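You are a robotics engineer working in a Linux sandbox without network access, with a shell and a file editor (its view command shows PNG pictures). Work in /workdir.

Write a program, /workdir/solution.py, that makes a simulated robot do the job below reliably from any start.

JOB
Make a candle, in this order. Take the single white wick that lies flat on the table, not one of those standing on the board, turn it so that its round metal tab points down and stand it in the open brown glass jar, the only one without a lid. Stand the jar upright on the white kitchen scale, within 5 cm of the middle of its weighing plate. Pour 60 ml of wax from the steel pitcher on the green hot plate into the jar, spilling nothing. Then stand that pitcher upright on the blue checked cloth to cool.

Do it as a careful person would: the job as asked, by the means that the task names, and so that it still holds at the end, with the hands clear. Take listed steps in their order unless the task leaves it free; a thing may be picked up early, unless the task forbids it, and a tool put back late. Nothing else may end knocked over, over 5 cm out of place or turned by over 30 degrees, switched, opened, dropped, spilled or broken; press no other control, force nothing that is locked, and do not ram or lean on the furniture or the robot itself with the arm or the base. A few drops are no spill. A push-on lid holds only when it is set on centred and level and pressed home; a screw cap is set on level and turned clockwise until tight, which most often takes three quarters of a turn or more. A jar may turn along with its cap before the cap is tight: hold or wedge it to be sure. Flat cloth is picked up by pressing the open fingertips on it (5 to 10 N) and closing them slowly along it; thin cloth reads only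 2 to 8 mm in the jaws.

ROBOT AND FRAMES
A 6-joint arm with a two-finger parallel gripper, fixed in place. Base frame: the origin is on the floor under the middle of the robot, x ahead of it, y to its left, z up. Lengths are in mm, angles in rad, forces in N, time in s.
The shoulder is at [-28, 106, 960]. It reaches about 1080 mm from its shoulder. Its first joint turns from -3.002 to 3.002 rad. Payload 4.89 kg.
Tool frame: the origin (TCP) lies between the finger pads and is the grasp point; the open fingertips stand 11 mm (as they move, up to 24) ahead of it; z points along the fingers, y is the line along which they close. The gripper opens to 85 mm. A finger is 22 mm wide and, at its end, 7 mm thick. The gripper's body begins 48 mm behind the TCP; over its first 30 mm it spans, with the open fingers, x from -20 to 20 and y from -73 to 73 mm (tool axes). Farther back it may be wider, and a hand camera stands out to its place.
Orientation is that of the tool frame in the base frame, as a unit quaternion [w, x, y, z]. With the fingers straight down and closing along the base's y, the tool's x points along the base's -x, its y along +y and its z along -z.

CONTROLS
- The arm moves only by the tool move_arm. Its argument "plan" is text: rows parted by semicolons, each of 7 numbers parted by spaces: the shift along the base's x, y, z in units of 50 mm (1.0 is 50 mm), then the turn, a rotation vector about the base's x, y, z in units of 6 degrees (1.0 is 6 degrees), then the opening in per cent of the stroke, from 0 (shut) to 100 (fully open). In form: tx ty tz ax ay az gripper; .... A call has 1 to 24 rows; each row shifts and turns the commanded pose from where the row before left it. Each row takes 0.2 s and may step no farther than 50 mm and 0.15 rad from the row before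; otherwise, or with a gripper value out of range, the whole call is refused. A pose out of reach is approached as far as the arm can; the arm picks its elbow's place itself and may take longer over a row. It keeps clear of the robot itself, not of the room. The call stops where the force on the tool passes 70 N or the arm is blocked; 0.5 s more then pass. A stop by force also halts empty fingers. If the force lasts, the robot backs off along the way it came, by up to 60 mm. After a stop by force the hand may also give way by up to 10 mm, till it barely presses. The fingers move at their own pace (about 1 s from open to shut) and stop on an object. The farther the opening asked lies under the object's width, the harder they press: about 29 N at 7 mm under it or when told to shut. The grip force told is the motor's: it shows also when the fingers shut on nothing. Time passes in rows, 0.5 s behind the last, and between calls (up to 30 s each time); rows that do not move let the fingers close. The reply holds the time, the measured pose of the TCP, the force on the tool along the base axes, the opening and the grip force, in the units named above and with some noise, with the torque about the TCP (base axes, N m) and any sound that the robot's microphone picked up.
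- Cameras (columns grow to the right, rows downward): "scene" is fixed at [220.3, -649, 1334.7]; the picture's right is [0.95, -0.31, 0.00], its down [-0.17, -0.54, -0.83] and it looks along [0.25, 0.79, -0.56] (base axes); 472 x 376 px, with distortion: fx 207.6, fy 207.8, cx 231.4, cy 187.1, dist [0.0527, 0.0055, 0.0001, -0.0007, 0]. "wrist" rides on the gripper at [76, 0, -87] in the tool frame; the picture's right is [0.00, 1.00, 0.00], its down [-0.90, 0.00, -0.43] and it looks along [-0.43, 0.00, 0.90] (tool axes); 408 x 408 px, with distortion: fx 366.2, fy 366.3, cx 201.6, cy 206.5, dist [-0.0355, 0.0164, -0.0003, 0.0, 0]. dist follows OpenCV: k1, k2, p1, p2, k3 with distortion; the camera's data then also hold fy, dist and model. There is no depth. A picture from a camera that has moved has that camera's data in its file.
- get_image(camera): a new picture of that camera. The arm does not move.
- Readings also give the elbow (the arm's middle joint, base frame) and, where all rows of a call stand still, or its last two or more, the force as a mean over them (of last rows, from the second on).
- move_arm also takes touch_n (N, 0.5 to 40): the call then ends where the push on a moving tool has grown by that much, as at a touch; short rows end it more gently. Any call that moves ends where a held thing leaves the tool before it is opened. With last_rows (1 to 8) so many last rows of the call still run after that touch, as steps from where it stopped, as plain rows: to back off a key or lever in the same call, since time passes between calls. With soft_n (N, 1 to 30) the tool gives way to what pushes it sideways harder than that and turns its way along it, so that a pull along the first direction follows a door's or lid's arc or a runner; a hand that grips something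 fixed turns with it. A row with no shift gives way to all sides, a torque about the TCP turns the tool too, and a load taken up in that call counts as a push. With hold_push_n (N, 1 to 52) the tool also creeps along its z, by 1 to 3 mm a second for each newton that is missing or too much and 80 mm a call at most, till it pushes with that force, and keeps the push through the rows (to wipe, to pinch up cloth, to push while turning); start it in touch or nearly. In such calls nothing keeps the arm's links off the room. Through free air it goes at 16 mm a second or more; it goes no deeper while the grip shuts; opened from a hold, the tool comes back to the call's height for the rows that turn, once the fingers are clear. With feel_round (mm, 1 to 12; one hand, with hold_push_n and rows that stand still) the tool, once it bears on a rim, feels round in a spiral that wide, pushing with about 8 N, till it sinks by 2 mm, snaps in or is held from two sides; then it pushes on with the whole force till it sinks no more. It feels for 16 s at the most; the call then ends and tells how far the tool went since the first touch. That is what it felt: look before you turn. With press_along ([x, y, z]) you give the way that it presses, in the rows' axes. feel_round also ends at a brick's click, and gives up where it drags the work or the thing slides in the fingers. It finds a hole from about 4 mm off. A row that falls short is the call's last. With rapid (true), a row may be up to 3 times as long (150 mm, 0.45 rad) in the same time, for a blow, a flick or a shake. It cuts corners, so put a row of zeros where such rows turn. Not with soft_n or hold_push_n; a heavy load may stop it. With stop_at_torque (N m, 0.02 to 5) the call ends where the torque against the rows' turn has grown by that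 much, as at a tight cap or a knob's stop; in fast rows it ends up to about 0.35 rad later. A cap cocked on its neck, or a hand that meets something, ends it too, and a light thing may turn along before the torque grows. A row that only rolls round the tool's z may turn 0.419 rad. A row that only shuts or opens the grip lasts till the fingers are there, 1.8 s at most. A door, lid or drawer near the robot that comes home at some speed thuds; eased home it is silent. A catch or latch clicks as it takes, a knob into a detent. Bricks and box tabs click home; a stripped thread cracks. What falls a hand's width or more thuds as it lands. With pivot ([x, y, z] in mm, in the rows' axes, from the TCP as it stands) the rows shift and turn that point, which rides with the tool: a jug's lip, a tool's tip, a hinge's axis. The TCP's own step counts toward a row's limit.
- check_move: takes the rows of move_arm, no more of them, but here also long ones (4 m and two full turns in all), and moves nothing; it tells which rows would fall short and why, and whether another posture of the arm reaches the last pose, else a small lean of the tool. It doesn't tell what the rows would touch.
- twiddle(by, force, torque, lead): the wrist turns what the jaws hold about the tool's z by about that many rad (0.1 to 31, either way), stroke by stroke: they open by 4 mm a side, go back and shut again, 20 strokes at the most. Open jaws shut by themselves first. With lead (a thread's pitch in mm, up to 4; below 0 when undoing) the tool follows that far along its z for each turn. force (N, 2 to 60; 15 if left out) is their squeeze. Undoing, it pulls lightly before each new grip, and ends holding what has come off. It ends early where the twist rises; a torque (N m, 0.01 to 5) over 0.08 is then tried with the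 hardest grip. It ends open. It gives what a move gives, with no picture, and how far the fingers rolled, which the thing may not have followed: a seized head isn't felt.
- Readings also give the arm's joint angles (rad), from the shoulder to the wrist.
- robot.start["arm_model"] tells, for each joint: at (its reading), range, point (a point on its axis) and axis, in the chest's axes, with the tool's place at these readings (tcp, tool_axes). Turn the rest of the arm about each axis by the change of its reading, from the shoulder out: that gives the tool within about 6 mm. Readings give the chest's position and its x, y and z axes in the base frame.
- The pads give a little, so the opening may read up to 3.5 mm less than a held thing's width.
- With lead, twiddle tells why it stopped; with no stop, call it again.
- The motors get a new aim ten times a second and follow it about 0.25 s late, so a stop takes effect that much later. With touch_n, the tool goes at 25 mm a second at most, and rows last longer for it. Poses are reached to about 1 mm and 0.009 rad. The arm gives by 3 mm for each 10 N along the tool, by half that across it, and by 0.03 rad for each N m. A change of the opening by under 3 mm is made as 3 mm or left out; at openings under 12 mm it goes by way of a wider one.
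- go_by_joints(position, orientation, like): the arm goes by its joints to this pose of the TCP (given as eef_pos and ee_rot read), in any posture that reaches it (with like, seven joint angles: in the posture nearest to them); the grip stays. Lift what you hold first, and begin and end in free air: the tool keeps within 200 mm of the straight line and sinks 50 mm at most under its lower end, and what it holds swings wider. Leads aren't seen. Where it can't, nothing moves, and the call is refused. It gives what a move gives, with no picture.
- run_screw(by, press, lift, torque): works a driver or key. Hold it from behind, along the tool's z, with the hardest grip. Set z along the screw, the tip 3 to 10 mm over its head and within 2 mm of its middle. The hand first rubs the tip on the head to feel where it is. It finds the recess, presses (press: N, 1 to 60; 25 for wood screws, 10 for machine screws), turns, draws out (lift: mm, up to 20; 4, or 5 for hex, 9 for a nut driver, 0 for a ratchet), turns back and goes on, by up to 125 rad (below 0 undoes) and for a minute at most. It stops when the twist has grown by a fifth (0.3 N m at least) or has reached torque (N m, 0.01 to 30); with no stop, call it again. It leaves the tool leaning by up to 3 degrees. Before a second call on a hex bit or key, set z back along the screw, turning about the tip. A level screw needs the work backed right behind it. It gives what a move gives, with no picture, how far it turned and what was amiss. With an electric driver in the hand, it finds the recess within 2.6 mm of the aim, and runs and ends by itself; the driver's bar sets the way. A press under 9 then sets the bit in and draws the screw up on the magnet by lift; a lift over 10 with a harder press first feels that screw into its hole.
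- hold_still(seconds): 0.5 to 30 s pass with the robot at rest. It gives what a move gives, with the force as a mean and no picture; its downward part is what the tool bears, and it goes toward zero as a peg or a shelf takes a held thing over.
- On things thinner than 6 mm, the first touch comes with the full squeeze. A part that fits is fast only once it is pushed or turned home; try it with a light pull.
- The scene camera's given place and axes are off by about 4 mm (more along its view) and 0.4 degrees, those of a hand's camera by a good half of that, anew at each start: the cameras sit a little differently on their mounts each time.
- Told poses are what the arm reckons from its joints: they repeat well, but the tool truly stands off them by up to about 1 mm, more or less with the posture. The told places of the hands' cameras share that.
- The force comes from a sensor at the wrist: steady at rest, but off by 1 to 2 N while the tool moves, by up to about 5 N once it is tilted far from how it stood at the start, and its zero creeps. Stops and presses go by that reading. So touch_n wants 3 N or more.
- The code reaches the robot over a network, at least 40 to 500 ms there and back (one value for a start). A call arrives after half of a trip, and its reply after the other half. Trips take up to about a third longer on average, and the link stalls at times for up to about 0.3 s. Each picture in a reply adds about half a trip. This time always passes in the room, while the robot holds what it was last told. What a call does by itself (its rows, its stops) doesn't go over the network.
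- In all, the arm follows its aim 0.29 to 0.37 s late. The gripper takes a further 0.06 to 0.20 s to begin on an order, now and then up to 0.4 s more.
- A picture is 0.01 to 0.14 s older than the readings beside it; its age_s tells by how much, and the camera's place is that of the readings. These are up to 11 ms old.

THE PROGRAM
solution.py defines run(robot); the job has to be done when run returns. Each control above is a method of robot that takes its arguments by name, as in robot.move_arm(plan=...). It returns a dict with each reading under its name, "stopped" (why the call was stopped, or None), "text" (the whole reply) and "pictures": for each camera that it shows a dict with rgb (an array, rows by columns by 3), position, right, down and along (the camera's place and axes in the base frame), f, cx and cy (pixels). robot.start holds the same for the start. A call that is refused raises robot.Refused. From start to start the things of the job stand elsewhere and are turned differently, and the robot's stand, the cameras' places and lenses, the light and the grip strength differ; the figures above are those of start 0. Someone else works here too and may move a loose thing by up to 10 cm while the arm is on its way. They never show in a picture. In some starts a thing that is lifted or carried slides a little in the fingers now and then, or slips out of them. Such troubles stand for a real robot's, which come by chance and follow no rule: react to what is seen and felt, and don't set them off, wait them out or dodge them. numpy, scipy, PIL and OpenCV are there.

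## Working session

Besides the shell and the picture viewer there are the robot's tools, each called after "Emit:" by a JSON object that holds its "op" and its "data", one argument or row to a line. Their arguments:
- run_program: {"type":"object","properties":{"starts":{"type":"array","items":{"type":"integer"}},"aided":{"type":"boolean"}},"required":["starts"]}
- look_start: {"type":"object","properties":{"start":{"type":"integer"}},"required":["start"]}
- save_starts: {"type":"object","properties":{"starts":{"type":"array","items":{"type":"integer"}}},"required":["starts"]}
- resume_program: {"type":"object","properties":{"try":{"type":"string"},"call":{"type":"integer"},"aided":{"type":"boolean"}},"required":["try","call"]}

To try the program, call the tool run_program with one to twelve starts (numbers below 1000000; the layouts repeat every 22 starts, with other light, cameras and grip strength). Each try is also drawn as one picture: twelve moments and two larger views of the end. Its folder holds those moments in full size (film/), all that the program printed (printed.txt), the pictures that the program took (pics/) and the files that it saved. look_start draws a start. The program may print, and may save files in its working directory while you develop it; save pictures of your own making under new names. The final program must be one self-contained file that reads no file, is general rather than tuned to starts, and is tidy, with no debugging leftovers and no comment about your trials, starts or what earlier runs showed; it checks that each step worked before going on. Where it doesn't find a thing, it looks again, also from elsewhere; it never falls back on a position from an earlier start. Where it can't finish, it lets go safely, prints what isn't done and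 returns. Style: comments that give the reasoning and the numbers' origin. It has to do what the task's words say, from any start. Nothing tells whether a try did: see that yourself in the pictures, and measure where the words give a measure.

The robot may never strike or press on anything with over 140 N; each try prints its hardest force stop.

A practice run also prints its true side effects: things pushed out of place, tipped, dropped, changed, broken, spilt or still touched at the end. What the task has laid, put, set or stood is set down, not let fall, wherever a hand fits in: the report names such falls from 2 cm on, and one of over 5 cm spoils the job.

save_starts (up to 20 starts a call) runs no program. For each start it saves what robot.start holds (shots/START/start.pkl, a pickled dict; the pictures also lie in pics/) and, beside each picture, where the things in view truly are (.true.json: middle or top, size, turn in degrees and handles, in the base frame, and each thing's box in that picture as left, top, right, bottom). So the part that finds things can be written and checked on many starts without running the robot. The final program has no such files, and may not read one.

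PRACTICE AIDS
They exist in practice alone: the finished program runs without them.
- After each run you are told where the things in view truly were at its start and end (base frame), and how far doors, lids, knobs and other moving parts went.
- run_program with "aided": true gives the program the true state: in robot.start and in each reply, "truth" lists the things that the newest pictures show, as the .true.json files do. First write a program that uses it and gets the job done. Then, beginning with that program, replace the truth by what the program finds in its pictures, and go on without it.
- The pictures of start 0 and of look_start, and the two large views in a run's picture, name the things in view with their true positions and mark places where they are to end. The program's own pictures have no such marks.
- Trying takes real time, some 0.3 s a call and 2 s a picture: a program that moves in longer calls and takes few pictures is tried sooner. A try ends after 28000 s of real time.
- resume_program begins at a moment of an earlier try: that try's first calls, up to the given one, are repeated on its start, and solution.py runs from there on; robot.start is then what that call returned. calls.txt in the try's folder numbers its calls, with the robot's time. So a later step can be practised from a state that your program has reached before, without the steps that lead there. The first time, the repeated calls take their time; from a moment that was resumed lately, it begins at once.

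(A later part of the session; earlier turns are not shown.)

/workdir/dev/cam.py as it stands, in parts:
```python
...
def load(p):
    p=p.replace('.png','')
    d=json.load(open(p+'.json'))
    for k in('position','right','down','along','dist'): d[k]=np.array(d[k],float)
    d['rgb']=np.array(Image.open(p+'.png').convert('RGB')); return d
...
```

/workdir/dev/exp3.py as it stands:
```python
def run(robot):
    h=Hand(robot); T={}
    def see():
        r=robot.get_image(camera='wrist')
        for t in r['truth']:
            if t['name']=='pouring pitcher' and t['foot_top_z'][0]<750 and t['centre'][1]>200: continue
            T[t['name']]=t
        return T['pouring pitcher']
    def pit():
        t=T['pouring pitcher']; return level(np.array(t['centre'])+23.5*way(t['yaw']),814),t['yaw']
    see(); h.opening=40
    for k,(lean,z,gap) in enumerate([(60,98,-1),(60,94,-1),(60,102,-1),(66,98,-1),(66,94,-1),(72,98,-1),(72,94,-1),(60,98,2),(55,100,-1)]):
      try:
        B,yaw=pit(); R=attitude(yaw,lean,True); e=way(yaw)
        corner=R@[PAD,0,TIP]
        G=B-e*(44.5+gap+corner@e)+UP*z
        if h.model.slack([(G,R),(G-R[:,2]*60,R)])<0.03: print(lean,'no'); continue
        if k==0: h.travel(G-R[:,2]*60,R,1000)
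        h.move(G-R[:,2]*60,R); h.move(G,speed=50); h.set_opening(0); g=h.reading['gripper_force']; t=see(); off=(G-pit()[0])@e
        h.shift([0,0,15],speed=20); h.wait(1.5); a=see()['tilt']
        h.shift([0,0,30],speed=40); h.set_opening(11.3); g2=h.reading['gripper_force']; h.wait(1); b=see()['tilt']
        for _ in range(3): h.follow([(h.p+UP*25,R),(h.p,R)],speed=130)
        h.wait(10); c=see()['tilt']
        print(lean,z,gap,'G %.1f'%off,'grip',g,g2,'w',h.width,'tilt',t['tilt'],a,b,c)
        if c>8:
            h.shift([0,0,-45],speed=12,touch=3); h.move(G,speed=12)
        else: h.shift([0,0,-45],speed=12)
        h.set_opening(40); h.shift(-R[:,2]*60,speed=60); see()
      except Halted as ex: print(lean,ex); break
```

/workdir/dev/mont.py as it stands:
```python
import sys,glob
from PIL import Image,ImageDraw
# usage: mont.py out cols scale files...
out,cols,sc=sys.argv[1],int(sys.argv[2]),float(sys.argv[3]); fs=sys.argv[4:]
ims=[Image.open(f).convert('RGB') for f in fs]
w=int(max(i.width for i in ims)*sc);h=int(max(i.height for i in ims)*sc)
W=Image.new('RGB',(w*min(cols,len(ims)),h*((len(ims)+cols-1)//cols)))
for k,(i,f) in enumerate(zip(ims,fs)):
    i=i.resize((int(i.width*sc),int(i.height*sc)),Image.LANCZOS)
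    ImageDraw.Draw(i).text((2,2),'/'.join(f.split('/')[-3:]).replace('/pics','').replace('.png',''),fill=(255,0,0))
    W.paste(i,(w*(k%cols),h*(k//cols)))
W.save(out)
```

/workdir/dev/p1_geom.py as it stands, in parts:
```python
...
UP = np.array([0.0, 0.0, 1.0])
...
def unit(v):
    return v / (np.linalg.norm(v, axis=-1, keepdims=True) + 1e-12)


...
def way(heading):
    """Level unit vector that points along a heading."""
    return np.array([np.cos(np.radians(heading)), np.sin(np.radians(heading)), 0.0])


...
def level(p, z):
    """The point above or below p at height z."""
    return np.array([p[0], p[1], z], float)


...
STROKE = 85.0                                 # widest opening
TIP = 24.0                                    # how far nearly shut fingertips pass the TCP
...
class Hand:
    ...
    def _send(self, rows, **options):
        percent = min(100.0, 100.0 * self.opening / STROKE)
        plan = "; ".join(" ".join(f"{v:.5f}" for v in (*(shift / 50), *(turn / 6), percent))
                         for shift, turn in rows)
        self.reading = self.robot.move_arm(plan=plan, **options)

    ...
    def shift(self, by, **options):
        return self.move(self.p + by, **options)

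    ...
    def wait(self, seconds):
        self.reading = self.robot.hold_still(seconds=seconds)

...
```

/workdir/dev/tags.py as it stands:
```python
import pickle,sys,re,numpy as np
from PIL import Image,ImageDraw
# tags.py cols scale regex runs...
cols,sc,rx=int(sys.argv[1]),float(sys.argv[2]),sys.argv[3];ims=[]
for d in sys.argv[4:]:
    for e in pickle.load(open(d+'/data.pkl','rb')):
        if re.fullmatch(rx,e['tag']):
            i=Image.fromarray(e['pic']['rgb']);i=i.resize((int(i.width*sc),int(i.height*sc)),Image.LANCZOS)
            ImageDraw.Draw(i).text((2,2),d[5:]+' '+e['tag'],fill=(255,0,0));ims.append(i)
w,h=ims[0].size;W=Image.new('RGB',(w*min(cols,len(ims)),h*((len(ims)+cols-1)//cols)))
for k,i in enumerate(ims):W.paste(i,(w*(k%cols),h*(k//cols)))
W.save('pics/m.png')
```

Emit:
{"op": "resume_program", "data": {
  "try": "021_start8",
  "call": 26,
  "aided": true
}}

```text
start 8: the program ran to its end; ended at 105 s after 24 calls; force stops 0; side effects: pitcher tipped; spilled 7 ml or g; pitcher is still touched; something was spilt; picture: runs/022_start8/film.png
truly, at the start (base frame, mm): waxed wick middle [545.0, 56.0, 745.0], turned -90.0 degrees; candle jar middle [544.0, 235.0, 783.0], turned 34.0 degrees; kitchen scale pan top [828.0, 440.0, 758.0], turned -90.0 degrees; pouring pitcher middle [1048.0, 58.0, 871.0], turned -122.0 degrees; cleaning cloth middle [750.0, -287.0, 741.0], its own corners [[615.0, -165.0, 741.0], [629.0, -421.0, 741.0], [884.0, -410.0, 741.0], [873.0, -151.0, 742.0]], 100% lying open
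truly, at the end (base frame, mm): waxed wick middle [545.0, 56.0, 745.0], turned -90.0 degrees; candle jar middle [544.0, 235.0, 783.0], turned 34.0 degrees; kitchen scale pan top [828.0, 440.0, 758.0], turned -90.0 degrees; pouring pitcher middle [1004.0, 36.0, 902.0], turned 19.0 degrees; cleaning cloth middle [750.0, -287.0, 741.0], its own corners [[615.0, -165.0, 741.0], [629.0, -421.0, 741.0], [884.0, -410.0, 741.0], [873.0, -151.0, 742.0]], 100% lying open; heat dial middle [944.0, 60.0, 771.0], turned to 0.0 degrees (shut 0.0, open 150.0); hot plate middle [1070.0, 60.0, 777.0], turned -90.0 degrees; petal bowl middle [820.0, -60.0, 768.0], turned -90.0 degrees; wax tray middle [800.0, 180.0, 749.0], turned -87.0 degrees; hot plate cord middle [1156.0, -146.0, 748.0]; pouring pitcher middle [1089.0, 288.0, 797.0], turned 30.0 degrees; hot plate plug middle [1188.0, -230.0, 802.0], turned -90.0 degrees; teaspoon middle [710.0, -70.0, 747.0], turned -80.0 degrees; spray bottle middle [1030.0, -370.0, 875.0], turned 110.0 degrees; candle lid middle [1222.0, 390.0, 822.0], turned -70.0 degrees
truly, parts that move: heat dial turns from 0 (shut) to 150 (open) degrees: 0 at the start, 0 to 0 on the way, 0 at the end
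60 98 -1 G -70.1 grip 22.4 21.7 w 12.8 tilt 0 0 46 46
60 a pose was out of reach
```

```bash
cd /workdir && sed -i "s/h.set_opening(11.3); g2=h.reading\['gripper_force'\]; /g2=0; /; s/for _ in range(3): h.follow(\[(h.p+UP\*25,R),(h.p,R)\],speed=130)/h.follow([(h.p+UP*48,R),(h.p,R)]*6,speed=245)/" dev/exp3.py && cat dev/p1_geom.py dev/p2_view.py dev/exp3.py > solution.py
```

```text
(no output)
```

Emit:
{"op": "resume_program", "data": {
  "try": "021_start8",
  "call": 26,
  "aided": true
}}

```text
start 8: the program ran to its end; ended at 422 s after 164 calls; force stops 0; side effects: none; picture: runs/023_start8/film.png
truly, at the start (base frame, mm): waxed wick middle [545.0, 56.0, 745.0], turned -90.0 degrees; candle jar middle [544.0, 235.0, 783.0], turned 34.0 degrees; kitchen scale pan top [828.0, 440.0, 758.0], turned -90.0 degrees; pouring pitcher middle [1048.0, 58.0, 871.0], turned -122.0 degrees; cleaning cloth middle [750.0, -287.0, 741.0], its own corners [[615.0, -165.0, 741.0], [629.0, -421.0, 741.0], [884.0, -410.0, 741.0], [873.0, -151.0, 742.0]], 100% lying open
truly, at the end (base frame, mm): waxed wick middle [545.0, 56.0, 745.0], turned -90.0 degrees; candle jar middle [544.0, 235.0, 783.0], turned 34.0 degrees; kitchen scale pan top [828.0, 440.0, 758.0], turned -90.0 degrees; pouring pitcher middle [1025.0, 41.0, 871.0], turned 25.0 degrees; cleaning cloth middle [750.0, -287.0, 741.0], its own corners [[615.0, -165.0, 741.0], [629.0, -421.0, 741.0], [884.0, -410.0, 741.0], [873.0, -151.0, 742.0]], 100% lying open; heat dial middle [944.0, 60.0, 771.0], turned to 0.0 degrees (shut 0.0, open 150.0); hot plate middle [1070.0, 60.0, 777.0], turned -90.0 degrees; petal bowl middle [820.0, -60.0, 768.0], turned -90.0 degrees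; teaspoon middle [710.0, -70.0, 747.0], turned -80.0 degrees; hot plate cord middle [1156.0, -146.0, 748.0]; hot plate plug middle [1188.0, -230.0, 802.0], turned -90.0 degrees; pouring pitcher middle [1089.0, 288.0, 797.0], turned 30.0 degrees; spray bottle middle [1030.0, -370.0, 875.0], turned 110.0 degrees
truly, parts that move: heat dial turns from 0 (shut) to 150 (open) degrees: 0 at the start, 0 to 0 on the way, 0 at the end
60 98 -1 G -70.1 grip 21.8 0 w 12.2 tilt 0 0 0 30
60 94 -1 G -70.2 grip 21.5 0 w 12.8 tilt 0 0 0 2
60 102 -1 G -69.8 grip 21.9 0 w 12.8 tilt 0 11 31 33
66 98 -1 G -69.9 grip 21.9 0 w 12.8 tilt 0 11 24 24
66 94 -1 G -69.9 grip 22.3 0 w 12.5 tilt 0 0 0 24
72 98 -1 G -69.7 grip 22.1 0 w 12.8 tilt 0 10 22 22
72 94 -1 G -69.7 grip 21.6 0 w 12.8 tilt 0 0 0 1
60 98 2 G -73.2 grip 21.1 0 w 12.5 tilt 0 0 0 28
55 100 -1 G -69.9 grip 22.0 0 w 12.8 tilt 0 0 0 2
```

```bash
cd /workdir && python - <<'E'
s=open('dev/exp3.py').read()
a=s.index("[(60,98,-1)"); b=s.index("):\n      try:")
s=s[:a]+"[(60,94,-1),(60,91,-1),(60,88,-1),(66,91,-1),(66,88,-1),(72,94,-1),(72,91,-1),(72,88,-1),(54,97,-1),(54,93,-1),(54,89,-1),(60,91,2),(66,91,2)]"+s[b:]
a=s.index("        h.shift([0,0,15]"); b=s.index("        if c>8:")
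s=s[:a]+'''        h.shift([0,0,45],speed=30); o=[see()['tilt']]
        for amp in (48,80,115,148):
            if o[-1]>8: break
            h._send([(UP*amp*sg,np.zeros(3)) for sg in (1,0,-1,0)*3],rapid=True); h.wait(1); o.append(see()['tilt'])
        c=o[-1]
        print(lean,z,gap,'G %.1f'%off,'grip',g,'w',h.width,'tilt',o)
'''+s[b:]
open('dev/exp3.py','w').write(s)
E
cat dev/p1_geom.py dev/p2_view.py dev/exp3.py > solution.py
```

```text
(no output)
```

Emit:
{"op": "resume_program", "data": {
  "try": "021_start8",
  "call": 26,
  "aided": true
}}

```text
start 8: the program ran to its end; ended at 469 s after 226 calls; force stops 0; side effects: spilled 4 ml or g; something was spilt; picture: runs/024_start8/film.png
truly, at the start (base frame, mm): waxed wick middle [545.0, 56.0, 745.0], turned -90.0 degrees; candle jar middle [544.0, 235.0, 783.0], turned 34.0 degrees; kitchen scale pan top [828.0, 440.0, 758.0], turned -90.0 degrees; pouring pitcher middle [1048.0, 58.0, 871.0], turned -122.0 degrees; cleaning cloth middle [750.0, -287.0, 741.0], its own corners [[615.0, -165.0, 741.0], [629.0, -421.0, 741.0], [884.0, -410.0, 741.0], [873.0, -151.0, 742.0]], 100% lying open
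truly, at the end (base frame, mm): waxed wick middle [545.0, 56.0, 745.0], turned -90.0 degrees; candle jar middle [544.0, 235.0, 783.0], turned 34.0 degrees; kitchen scale pan top [828.0, 440.0, 758.0], turned -90.0 degrees; pouring pitcher middle [1029.0, 44.0, 871.0], turned 20.0 degrees; cleaning cloth middle [750.0, -287.0, 741.0], its own corners [[615.0, -165.0, 741.0], [629.0, -421.0, 741.0], [884.0, -410.0, 741.0], [873.0, -151.0, 742.0]], 100% lying open; heat dial middle [944.0, 60.0, 771.0], turned to 0.0 degrees (shut 0.0, open 150.0); hot plate middle [1070.0, 60.0, 777.0], turned -90.0 degrees; petal bowl middle [820.0, -60.0, 768.0], turned -90.0 degrees; soy wax block middle [828.0, 122.0, 751.0], turned -90.0 degrees; wax tray middle [800.0, 180.0, 749.0], turned -87.0 degrees; teaspoon middle [710.0, -70.0, 747.0], turned -80.0 degrees; hot plate cord middle [1156.0, -146.0, 748.0]; soy wax block middle [772.0, 238.0, 751.0], turned -93.0 degrees; pouring pitcher middle [1089.0, 288.0, 797.0], turned 30.0 degrees; hot plate plug middle [1188.0, -230.0, 802.0], turned -90.0 degrees; spray bottle middle [1030.0, -370.0, 875.0], turned 110.0 degrees
truly, parts that move: heat dial turns from 0 (shut) to 150 (open) degrees: 0 at the start, 0 to 0 on the way, 0 at the end
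60 94 -1 G -69.8 grip 21.8 w 12.8 tilt [0, 1, 14]
60 91 -1 G -69.8 grip 22.0 w 12.8 tilt [0, 0, 1, 2, 11]
60 88 -1 G -69.8 grip 21.8 w 12.5 tilt [3, 4, 5, 7, 35]
66 91 -1 G -71.8 grip 21.9 w 12.5 tilt [0, 20]
66 88 -1 G -70.3 grip 21.8 w 12.5 tilt [12]
72 94 -1 G -70.7 grip 21.5 w 12.5 tilt [0, 1, 3, 18]
72 91 -1 G -69.7 grip 22.2 w 12.5 tilt [1, 18]
72 88 -1 G -71.0 grip 22.0 w 12.5 tilt [1, 2, 18]
54 97 -1 G -69.0 grip 21.6 w 12.5 tilt [0, 2, 35]
54 93 -1 G -69.4 grip 21.9 w 12.8 tilt [1, 1, 5, 7, 30]
54 89 -1 G -69.7 grip 21.8 w 12.5 tilt [0, 4, 4, 9]
60 91 2 G -71.8 grip 22.6 w 12.5 tilt [18]
66 91 2 G -72.6 grip 21.5 w 12.8 tilt [16]
```

```bash
cd /workdir && ls runs/024_start8/pics/*.png | wc -l; F=($(ls runs/024_start8/pics/*.png)); python dev/mont.py pics/m.png 4 0.8 ${F[1]} ${F[2]} ${F[4]} ${F[5]}
```

```text
67
```

View /workdir/pics/m.png

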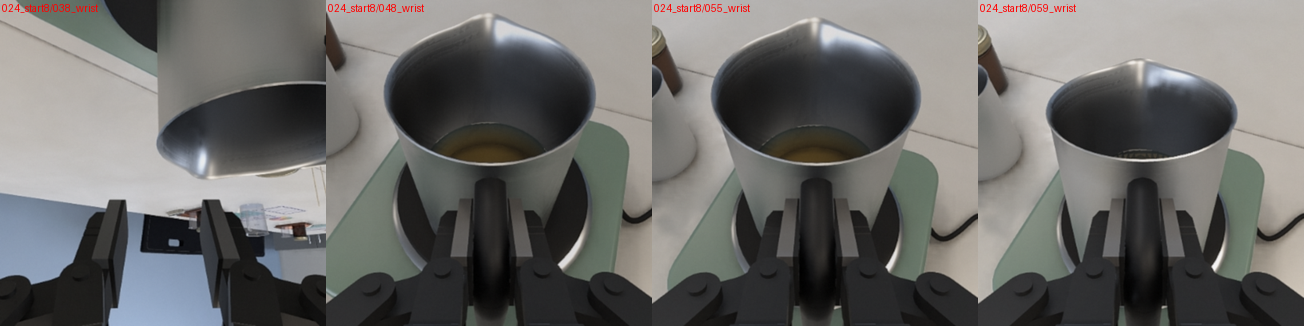

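```bash
cd /workdir && python dev/tags.py 7 0.6 'survey4' runs/018_start[135] runs/019_* runs/013_start1; cp pics/m.png pics/a.png; python dev/tags.py 7 0.6 'survey3' runs/018_start[135] runs/019_* runs/013_start1; python dev/mont.py pics/m2.png 1 1 pics/a.png pics/m.png
```

```text
(no output)
```

View /workdir/pics/m2.png

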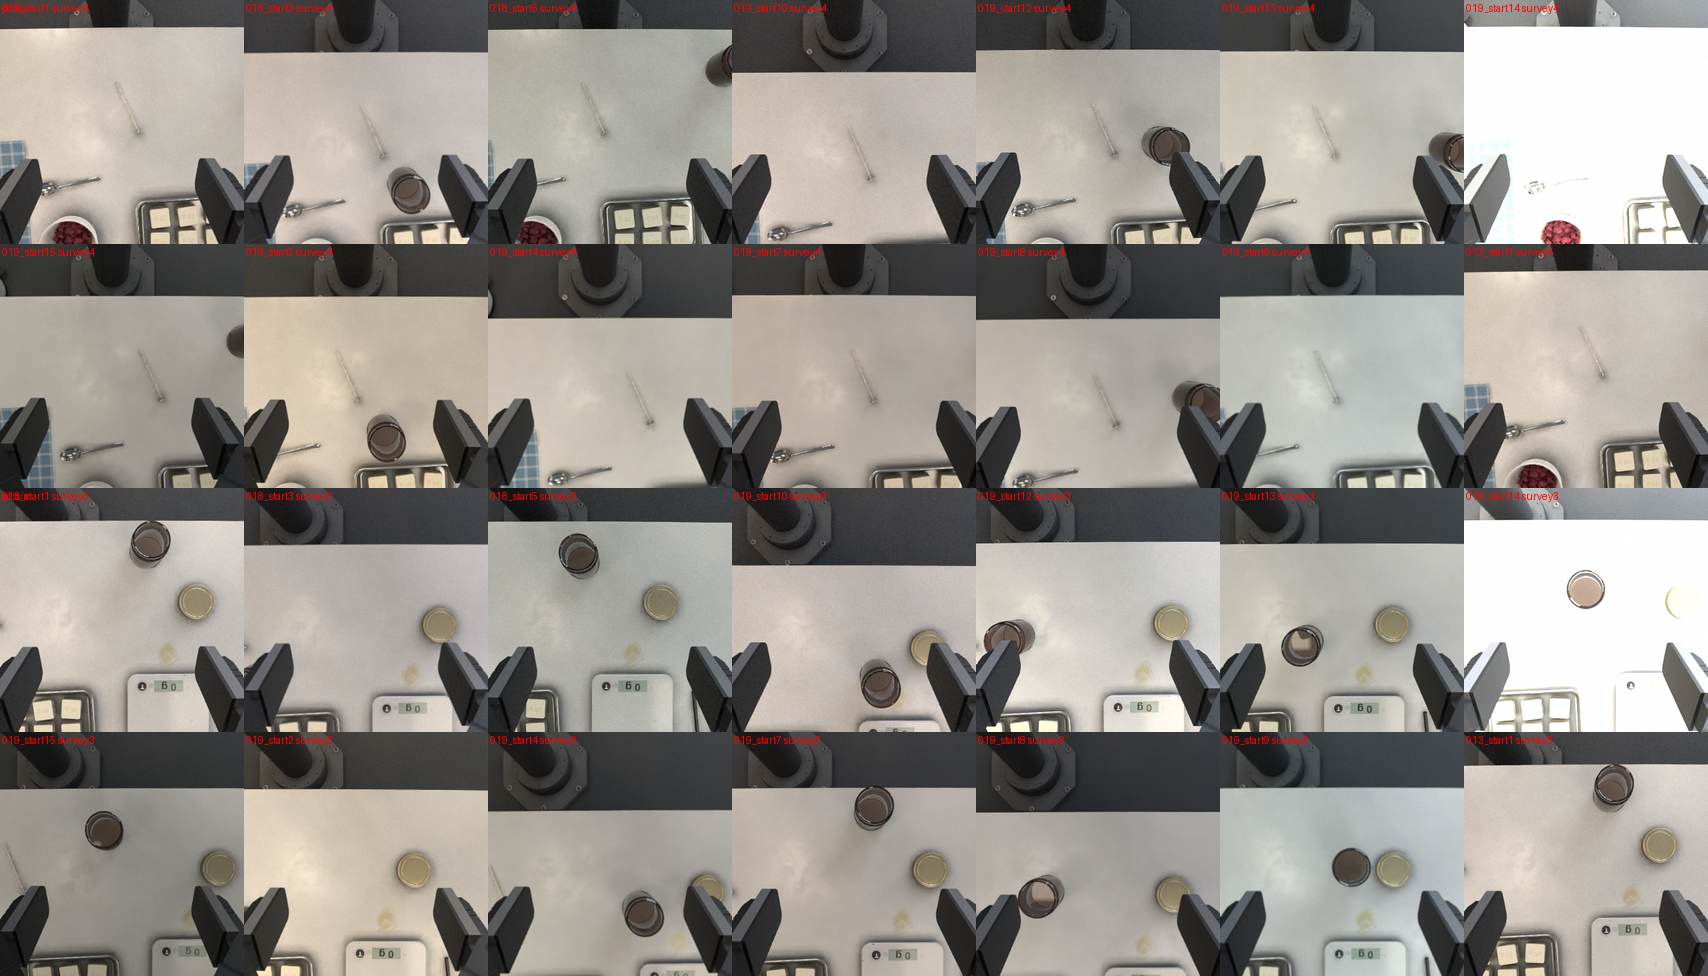

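```bash
cd /workdir && python dev/tags.py 8 0.55 '.*' runs/019_start14; python - <<'E'
import pickle,numpy as np
o=[]
for s in range(40):
    st=pickle.load(open(f'shots/{s}/start.pkl','rb'))
    w=st['pictures']['wrist']['rgb'];c=st['pictures']['scene']['rgb']
    o.append('%d:%d/%.2f/%d'%(s,np.percentile(w.mean(2),85),(w.min(2)>250).mean(),np.percentile(c.mean(2),90)))
print(' '.join(o))
E
```

```text
0:165/0.00/186 1:196/0.00/195 2:219/0.00/205 3:191/0.00/172 4:181/0.00/225 5:183/0.00/179 6:200/0.00/191 7:181/0.00/192 8:176/0.00/213 9:201/0.00/203 10:199/0.00/200 11:205/0.00/205 12:202/0.00/195 13:193/0.00/177 14:255/0.80/179 15:166/0.00/193 16:174/0.00/193 17:194/0.00/181 18:180/0.00/199 19:174/0.00/198 20:203/0.00/195 21:183/0.00/175 22:201/0.00/176 23:224/0.00/192 24:199/0.00/197 25:209/0.00/193 26:182/0.00/191 27:193/0.00/200 28:197/0.00/202 29:182/0.00/199 30:190/0.00/197 31:241/0.00/232 32:183/0.00/197 33:196/0.00/199 34:195/0.00/186 35:194/0.00/190 36:159/0.00/175 37:172/0.00/185 38:189/0.00/186 39:187/0.00/224
```

View /workdir/pics/m.png

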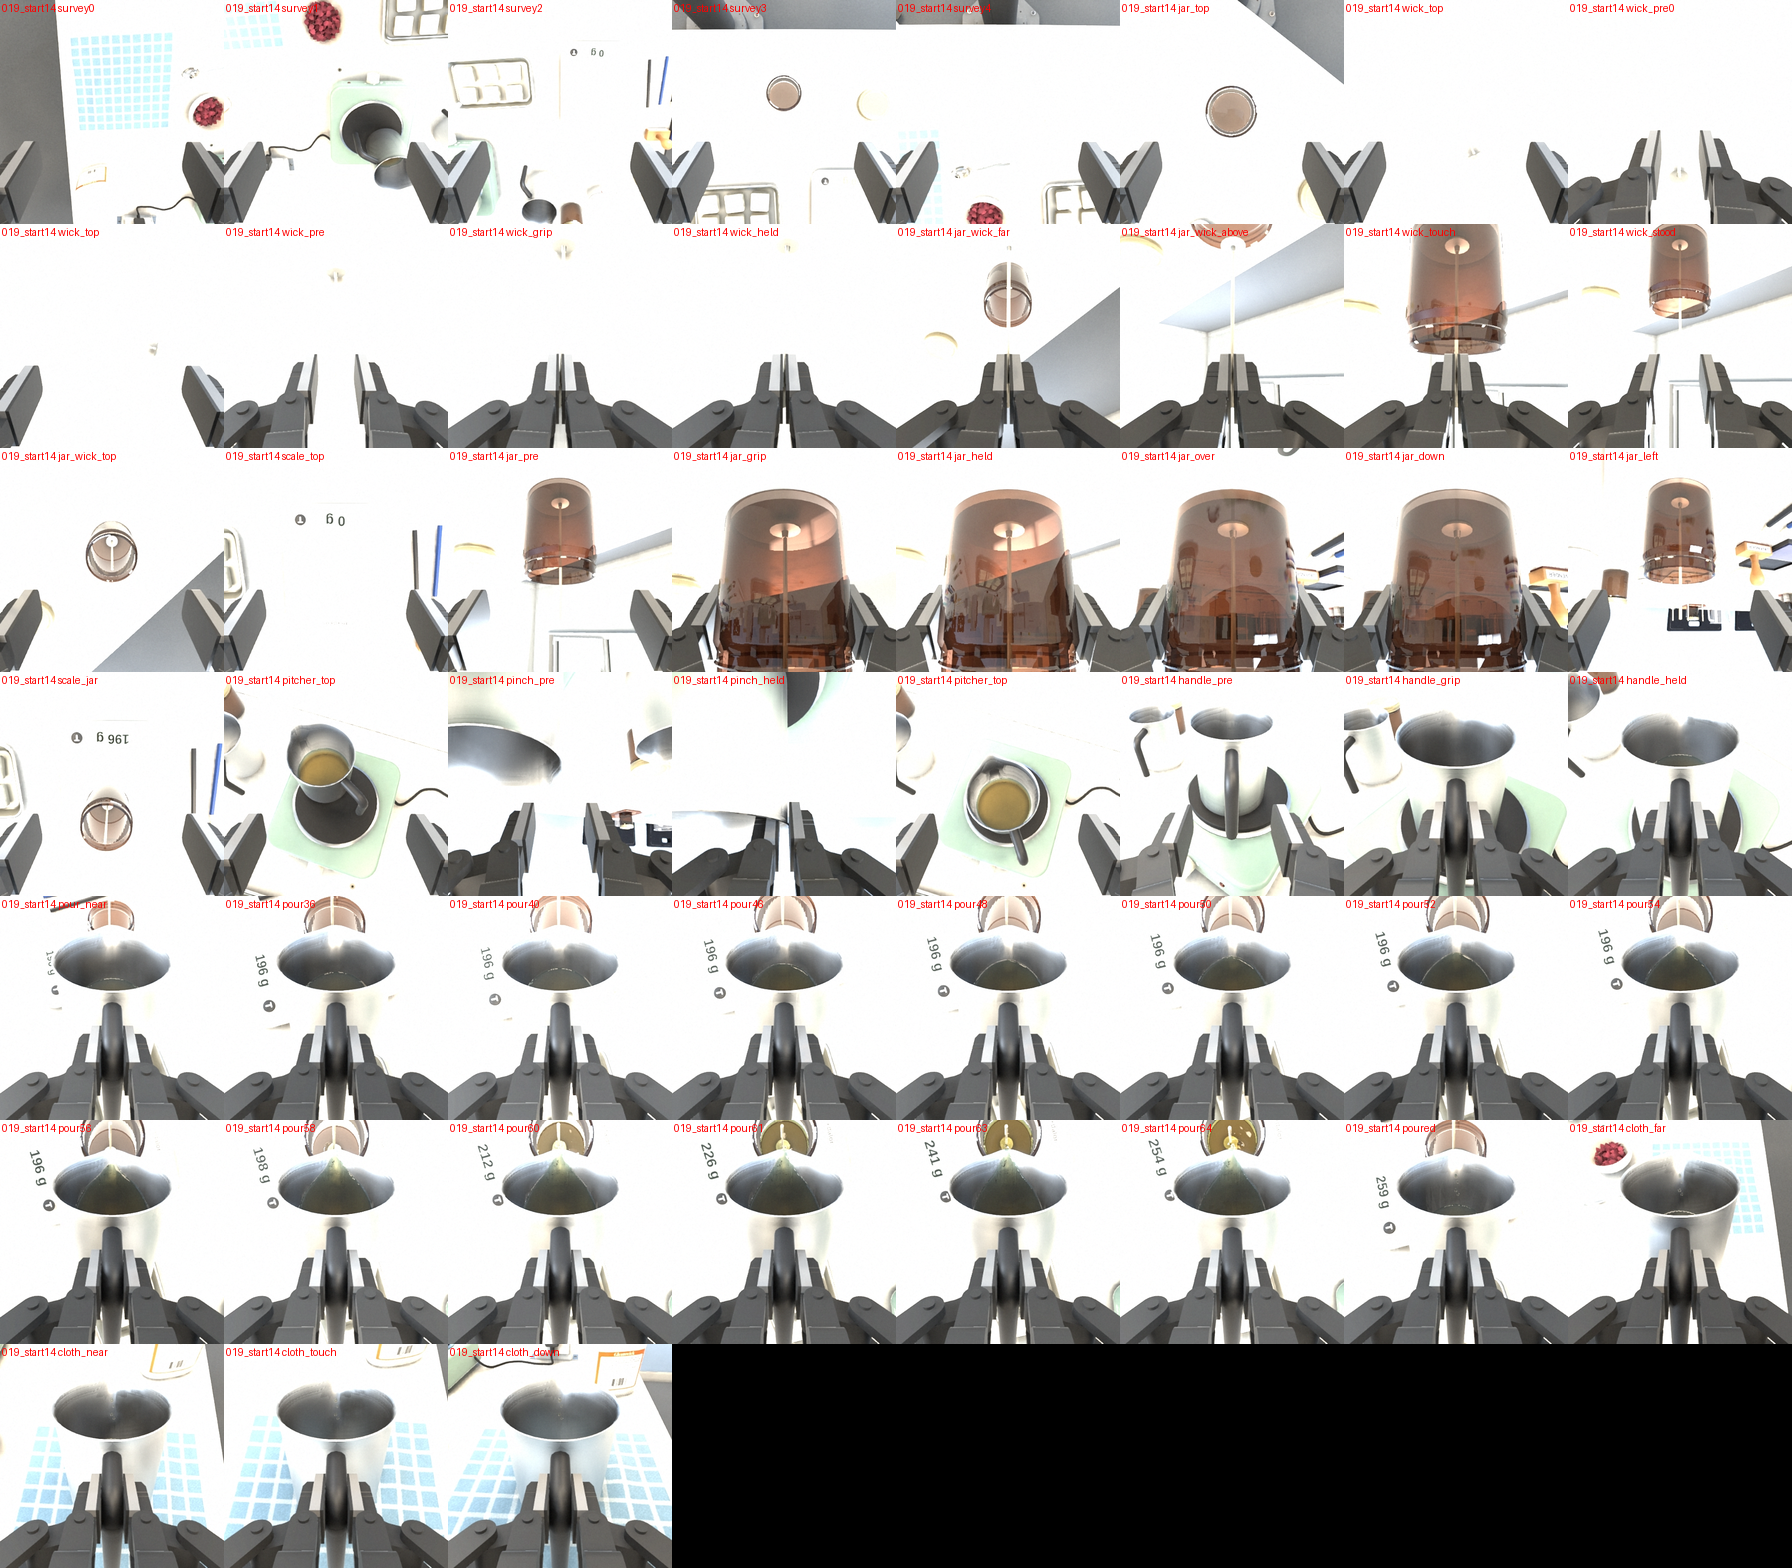

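```bash
cd /workdir && cat > dev/p2_view.py <<'E'


# ---------------------------------------------------------------------------------------------
# Pictures
# ---------------------------------------------------------------------------------------------


def blur(image, sigma):
    return cv2.GaussianBlur(image, (0, 0), max(sigma, 0.3))


def box_corners(xs, ys, zs):
    return np.array([(x, y, z) for x in xs for y in ys for z in zs], float)


class View:
    """A picture of the wrist camera, scaled so that the pale table reads 1 in every colour."""

    def __init__(self, picture, tool, width):
        self.at = np.array(picture["position"], float)
        self.axes = unit(np.array([picture["right"], picture["down"], picture["along"]], float))
        self.focal = np.array([picture["f"], picture.get("fy", picture["f"])])
        self.centre = np.array([picture["cx"], picture["cy"]])
        self.dist = np.array(picture.get("dist", np.zeros(5)), float)
        self.tool = tool
        rgb = np.asarray(picture["rgb"], np.float32)
        self.free = self._beside_hand(rgb.shape[:2], width)
        # The table is the commonest bright thing in sight, so it tells exposure and colour cast.
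        pixels = rgb[self.free > 0]
        low, high = np.percentile(pixels.sum(1), [65, 92])
        white = np.median(pixels[(pixels.sum(1) >= low) & (pixels.sum(1) <= high)], axis=0)
        self.glare = bool(white.min() > 245)
        self.colour = (rgb / white).astype(np.float32)
        self.grey = self.colour.mean(2)
        red, green, blue = cv2.split(np.log(blur(self.colour, 1.2) + 0.04))
        self.redness, self.yellowness = red - green, green - blue
        self.shade = blur(np.log(self.grey + 0.08), 0.9)      # edges count by their ratio

    def _beside_hand(self, shape, width):
        """1 where the fingers don't hide the room: pad, its backing and the linkage as boxes."""
        free = np.ones(shape, np.float32)
        p, rot = self.tool
        half, tip = width / 2, TIP - 13 * (width / STROKE) ** 2
        for side in (1, -1):
            for box in (box_corners((-12, 12), (half - 1, half + 9), (tip - 60, tip + 1)),
                        box_corners((-13, 13), (half + 4, half + 17), (tip - 60, tip - 9)),
                        box_corners((-20, 20), (half - 1, 75), (-55, tip - 50))):
                uv = self.project(p + box * [1, side, 1] @ rot.T)
                cv2.fillConvexPoly(free, cv2.convexHull(np.round(uv).astype(np.int32)), 0)
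        return cv2.erode(free, np.ones((5, 5), np.uint8), borderValue=0)

    def project(self, points):
        q = (np.asarray(points, float) - self.at) @ self.axes.T
        x, y = np.moveaxis(np.clip(q[..., :2] / np.maximum(q[..., 2:], 1e-3), -2, 2), -1, 0)
        k1, k2, p1, p2, k3 = self.dist
        r = x * x + y * y
        stretch = 1 + np.minimum(r, 1) * (k1 + np.minimum(r, 1) * (k2 + np.minimum(r, 1) * k3))
        return self.centre + self.focal * np.stack(
            [x * stretch + 2 * p1 * x * y + p2 * (r + 2 * x * x),
             y * stretch + 2 * p2 * x * y + p1 * (r + 2 * y * y)], -1)

    @staticmethod
    def read(image, uv):
        """The image's values at pixel places (rows of them, or one row); 0 outside."""
        uv = np.asarray(uv, np.float32)
        values = cv2.remap(image, uv.reshape(-1, uv.shape[-2], 2), None, cv2.INTER_LINEAR)
        return values.reshape(uv.shape[:-1])

    def sample(self, image, points):
        return self.read(image, self.project(points))

    def sees(self, points):
        return self.sample(self.free, points) > 0.99

    def aim(self, z):
        """Where the picture's middle meets a height, and how far around that it shows."""
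        along = self.axes[2]
        distance = (self.at[2] - z) / max(-along[2], 0.5)
        return level(self.at + along * distance, z), 0.7 * distance

    def plan(self, image, points, step, fill):
        """The image resampled on a grid of points (step in mm), and which of them are seen."""
        pixel = np.linalg.norm(points.mean((0, 1)) - self.at) / self.focal[0]
        uv = self.project(points)
        seen = self.read(self.free, uv) > 0.99
        flat = self.read(blur(image, 0.4 * step / pixel), uv)
        return np.where(seen, flat, fill).astype(np.float32), seen

    def contrast(self, uv, gap=1.5):
        """Change of shade from left to right across a line of pixels, and where it is seen."""
        normal = unit(np.gradient(uv, axis=-2))[..., ::-1] * [1, -1]
        left, right = uv - gap * normal, uv + gap * normal
        seen = np.minimum(self.read(self.free, left), self.read(self.free, right)) > 0.99
        return self.read(self.shade, right) - self.read(self.shade, left), seen


def grid(middle, heading, reach_along, reach_across, step):
    """Level grid of points about a middle; rows advance along the heading, columns to its left."""
    a, b = (step * np.arange(-round(r / step), round(r / step) + 1)
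            for r in (reach_along, reach_across))
    return middle + a[:, None, None] * way(heading) + b[None, :, None] * way(heading + 90)


def ring(radius, z, count=24):
    angles = np.linspace(0, 2 * np.pi, count, endpoint=False)
    return np.column_stack([radius * np.cos(angles), radius * np.sin(angles), np.full(count, z)])


def peaks(scores, count, spacing):
    """Indices of the highest scores of a map that keep a spacing (in cells) from each other."""
    scores, found = scores.copy(), []
    for _ in range(count):
        row, column = np.unravel_index(scores.argmax(), scores.shape)
        found.append((row, column))
        scores[max(row - spacing, 0):row + spacing + 1,
               max(column - spacing, 0):column + spacing + 1] = -np.inf
    return found


def climb(score, start, steps, halvings=4):
    """Pattern search for a nearby maximum; gives the place and its score."""
    x, steps = np.array(start, float), np.array(steps, float)
    moves = [np.array(m) - 1 for m in np.ndindex((3,) * len(x)) if 0 < sum(k != 1 for k in m) <= 2]
    best = score(x)
    for _ in range(halvings):
        for _ in range(12):
            value, move = max(((score(x + m * steps), m) for m in moves), key=lambda c: c[0])
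            if value <= best:
                break
            x, best = x + move * steps, value
        steps /= 2
    return x, best
E
cat > dev/h.py <<'E'
import pickle,glob,sys,re,time,numpy as np,cv2
from PIL import Image,ImageDraw
for f in ('p1_geom','p2_view','p3_find'):
    try: exec(compile(open('/workdir/dev/%s.py'%f).read(),f,'exec'))
    except FileNotFoundError: pass
RUNS=sorted(glob.glob('/workdir/runs/01[89]_*'))+['/workdir/runs/013_start5','/workdir/runs/013_start1']
def entries(rx,runs=None):
    for d in runs or RUNS:
        for e in pickle.load(open(d+'/data.pkl','rb')):
            if re.fullmatch(rx,e['tag']):
                e['name']=d.split('/')[-1].replace('start','')+' '+e['tag']; e['v']=View(e['pic'],e['pose'],e['width']); yield e
def cen(e,n):
    t=e['truth'].get(n); return None if t is None else np.array(t.get('centre',t.get('top')))
def sheet(ims,cols,out='/workdir/pics/m.png'):
    w,h=max(i.shape[1] for i,_ in ims),max(i.shape[0] for i,_ in ims);W=Image.new('RGB',(w*min(cols,len(ims)),h*((len(ims)+cols-1)//cols)))
    for k,(i,t) in enumerate(ims):
        if i.dtype!=np.uint8: i=np.clip(i*255,0,255).astype(np.uint8)
        i=Image.fromarray(np.ascontiguousarray(i)).convert('RGB'); ImageDraw.Draw(i).text((2,2),t,fill=(255,0,0)); W.paste(i,(w*(k%cols),h*(k//cols)))
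    W.save(out)
def draw(im,uv,c=(0,255,0)):
    for u,v in np.reshape(uv,(-1,2)):
        if 0<=u<407 and 0<=v<407: im[int(round(v)),int(round(u))]=c
    return im
E
cat > dev/t0.py <<'E'
exec(open('/workdir/dev/h.py').read())
ims=[]
for e in entries('survey2|wick_pre|wick_held|handle_pre',['/workdir/runs/019_start2']):
    im=e['pic']['rgb'].copy(); im[e['v'].free==0,0]+=70; ims.append((im,e['name']))
sheet(ims,4)
q=lambda a:np.round(np.percentile(a,[10,50,90]),2)
for n,tags,pts in [('candle jar','survey3|survey4',np.vstack([ring(r,z) for r in(12,28) for z in(-30,0,30)])),('candle jar','jar_pre',np.vstack([ring(r,z) for r in(12,28) for z in(-30,0,30)])),('petal bowl','survey0',np.vstack([ring(r,10) for r in (8,16,24)])),('jar lid','survey3',ring(20,5)),('hot plate','survey1',ring(100,20)),('cleaning cloth','survey0',np.vstack([ring(r,0) for r in (30,60,90)]))]:
  for glare in (0,1):
    A=[]
    for e in entries(tags):
        c=cen(e,n); v=e['v']
        if c is None or v.glare!=glare: continue
        P=c+pts; s=v.sees(P)
        if s.any(): A.append(np.stack([v.sample(i,P)[s] for i in(v.grey,v.redness,v.yellowness)],1))
    if A: A=np.vstack(A); print(n,tags,glare,'grey',q(A[:,0]),'red',q(A[:,1]),'yel',q(A[:,2]))
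E
python dev/t0.py
```

```text
candle jar survey3|survey4 0 grey [0.28 0.39 0.57] red [0.03 0.11 0.14] yel [-0.    0.05  0.09]
candle jar survey3|survey4 1 grey [0.6  0.68 0.73] red [0.05 0.13 0.14] yel [0.06 0.11 0.12]
candle jar jar_pre 0 grey [0.17 0.24 0.32] red [0.11 0.2  0.34] yel [0.04 0.08 0.17]
candle jar jar_pre 1 grey [0.41 0.47 0.57] red [0.12 0.22 0.34] yel [0.08 0.13 0.19]
jar lid survey3 0 grey [0.63 0.66 0.71] red [0.04 0.05 0.06] yel [0.16 0.18 0.19]
jar lid survey3 1 grey [0.98 0.98 0.99] red [-0.  0.  0.] yel [0.03 0.04 0.05]
hot plate survey1 0 grey [0.29 0.6  0.65] red [-0.16 -0.14 -0.02] yel [-0.02  0.05  0.08]
hot plate survey1 1 grey [0.64 0.94 1.  ] red [-0.1  -0.07 -0.  ] yel [0.   0.07 0.11]
cleaning cloth survey0 0 grey [0.59 0.66 0.78] red [-0.22 -0.15 -0.1 ] yel [-0.15 -0.11 -0.08]
cleaning cloth survey0 1 grey [0.92 0.98 1.  ] red [-0.17 -0.06 -0.02] yel [-0.02 -0.   -0.  ]
```

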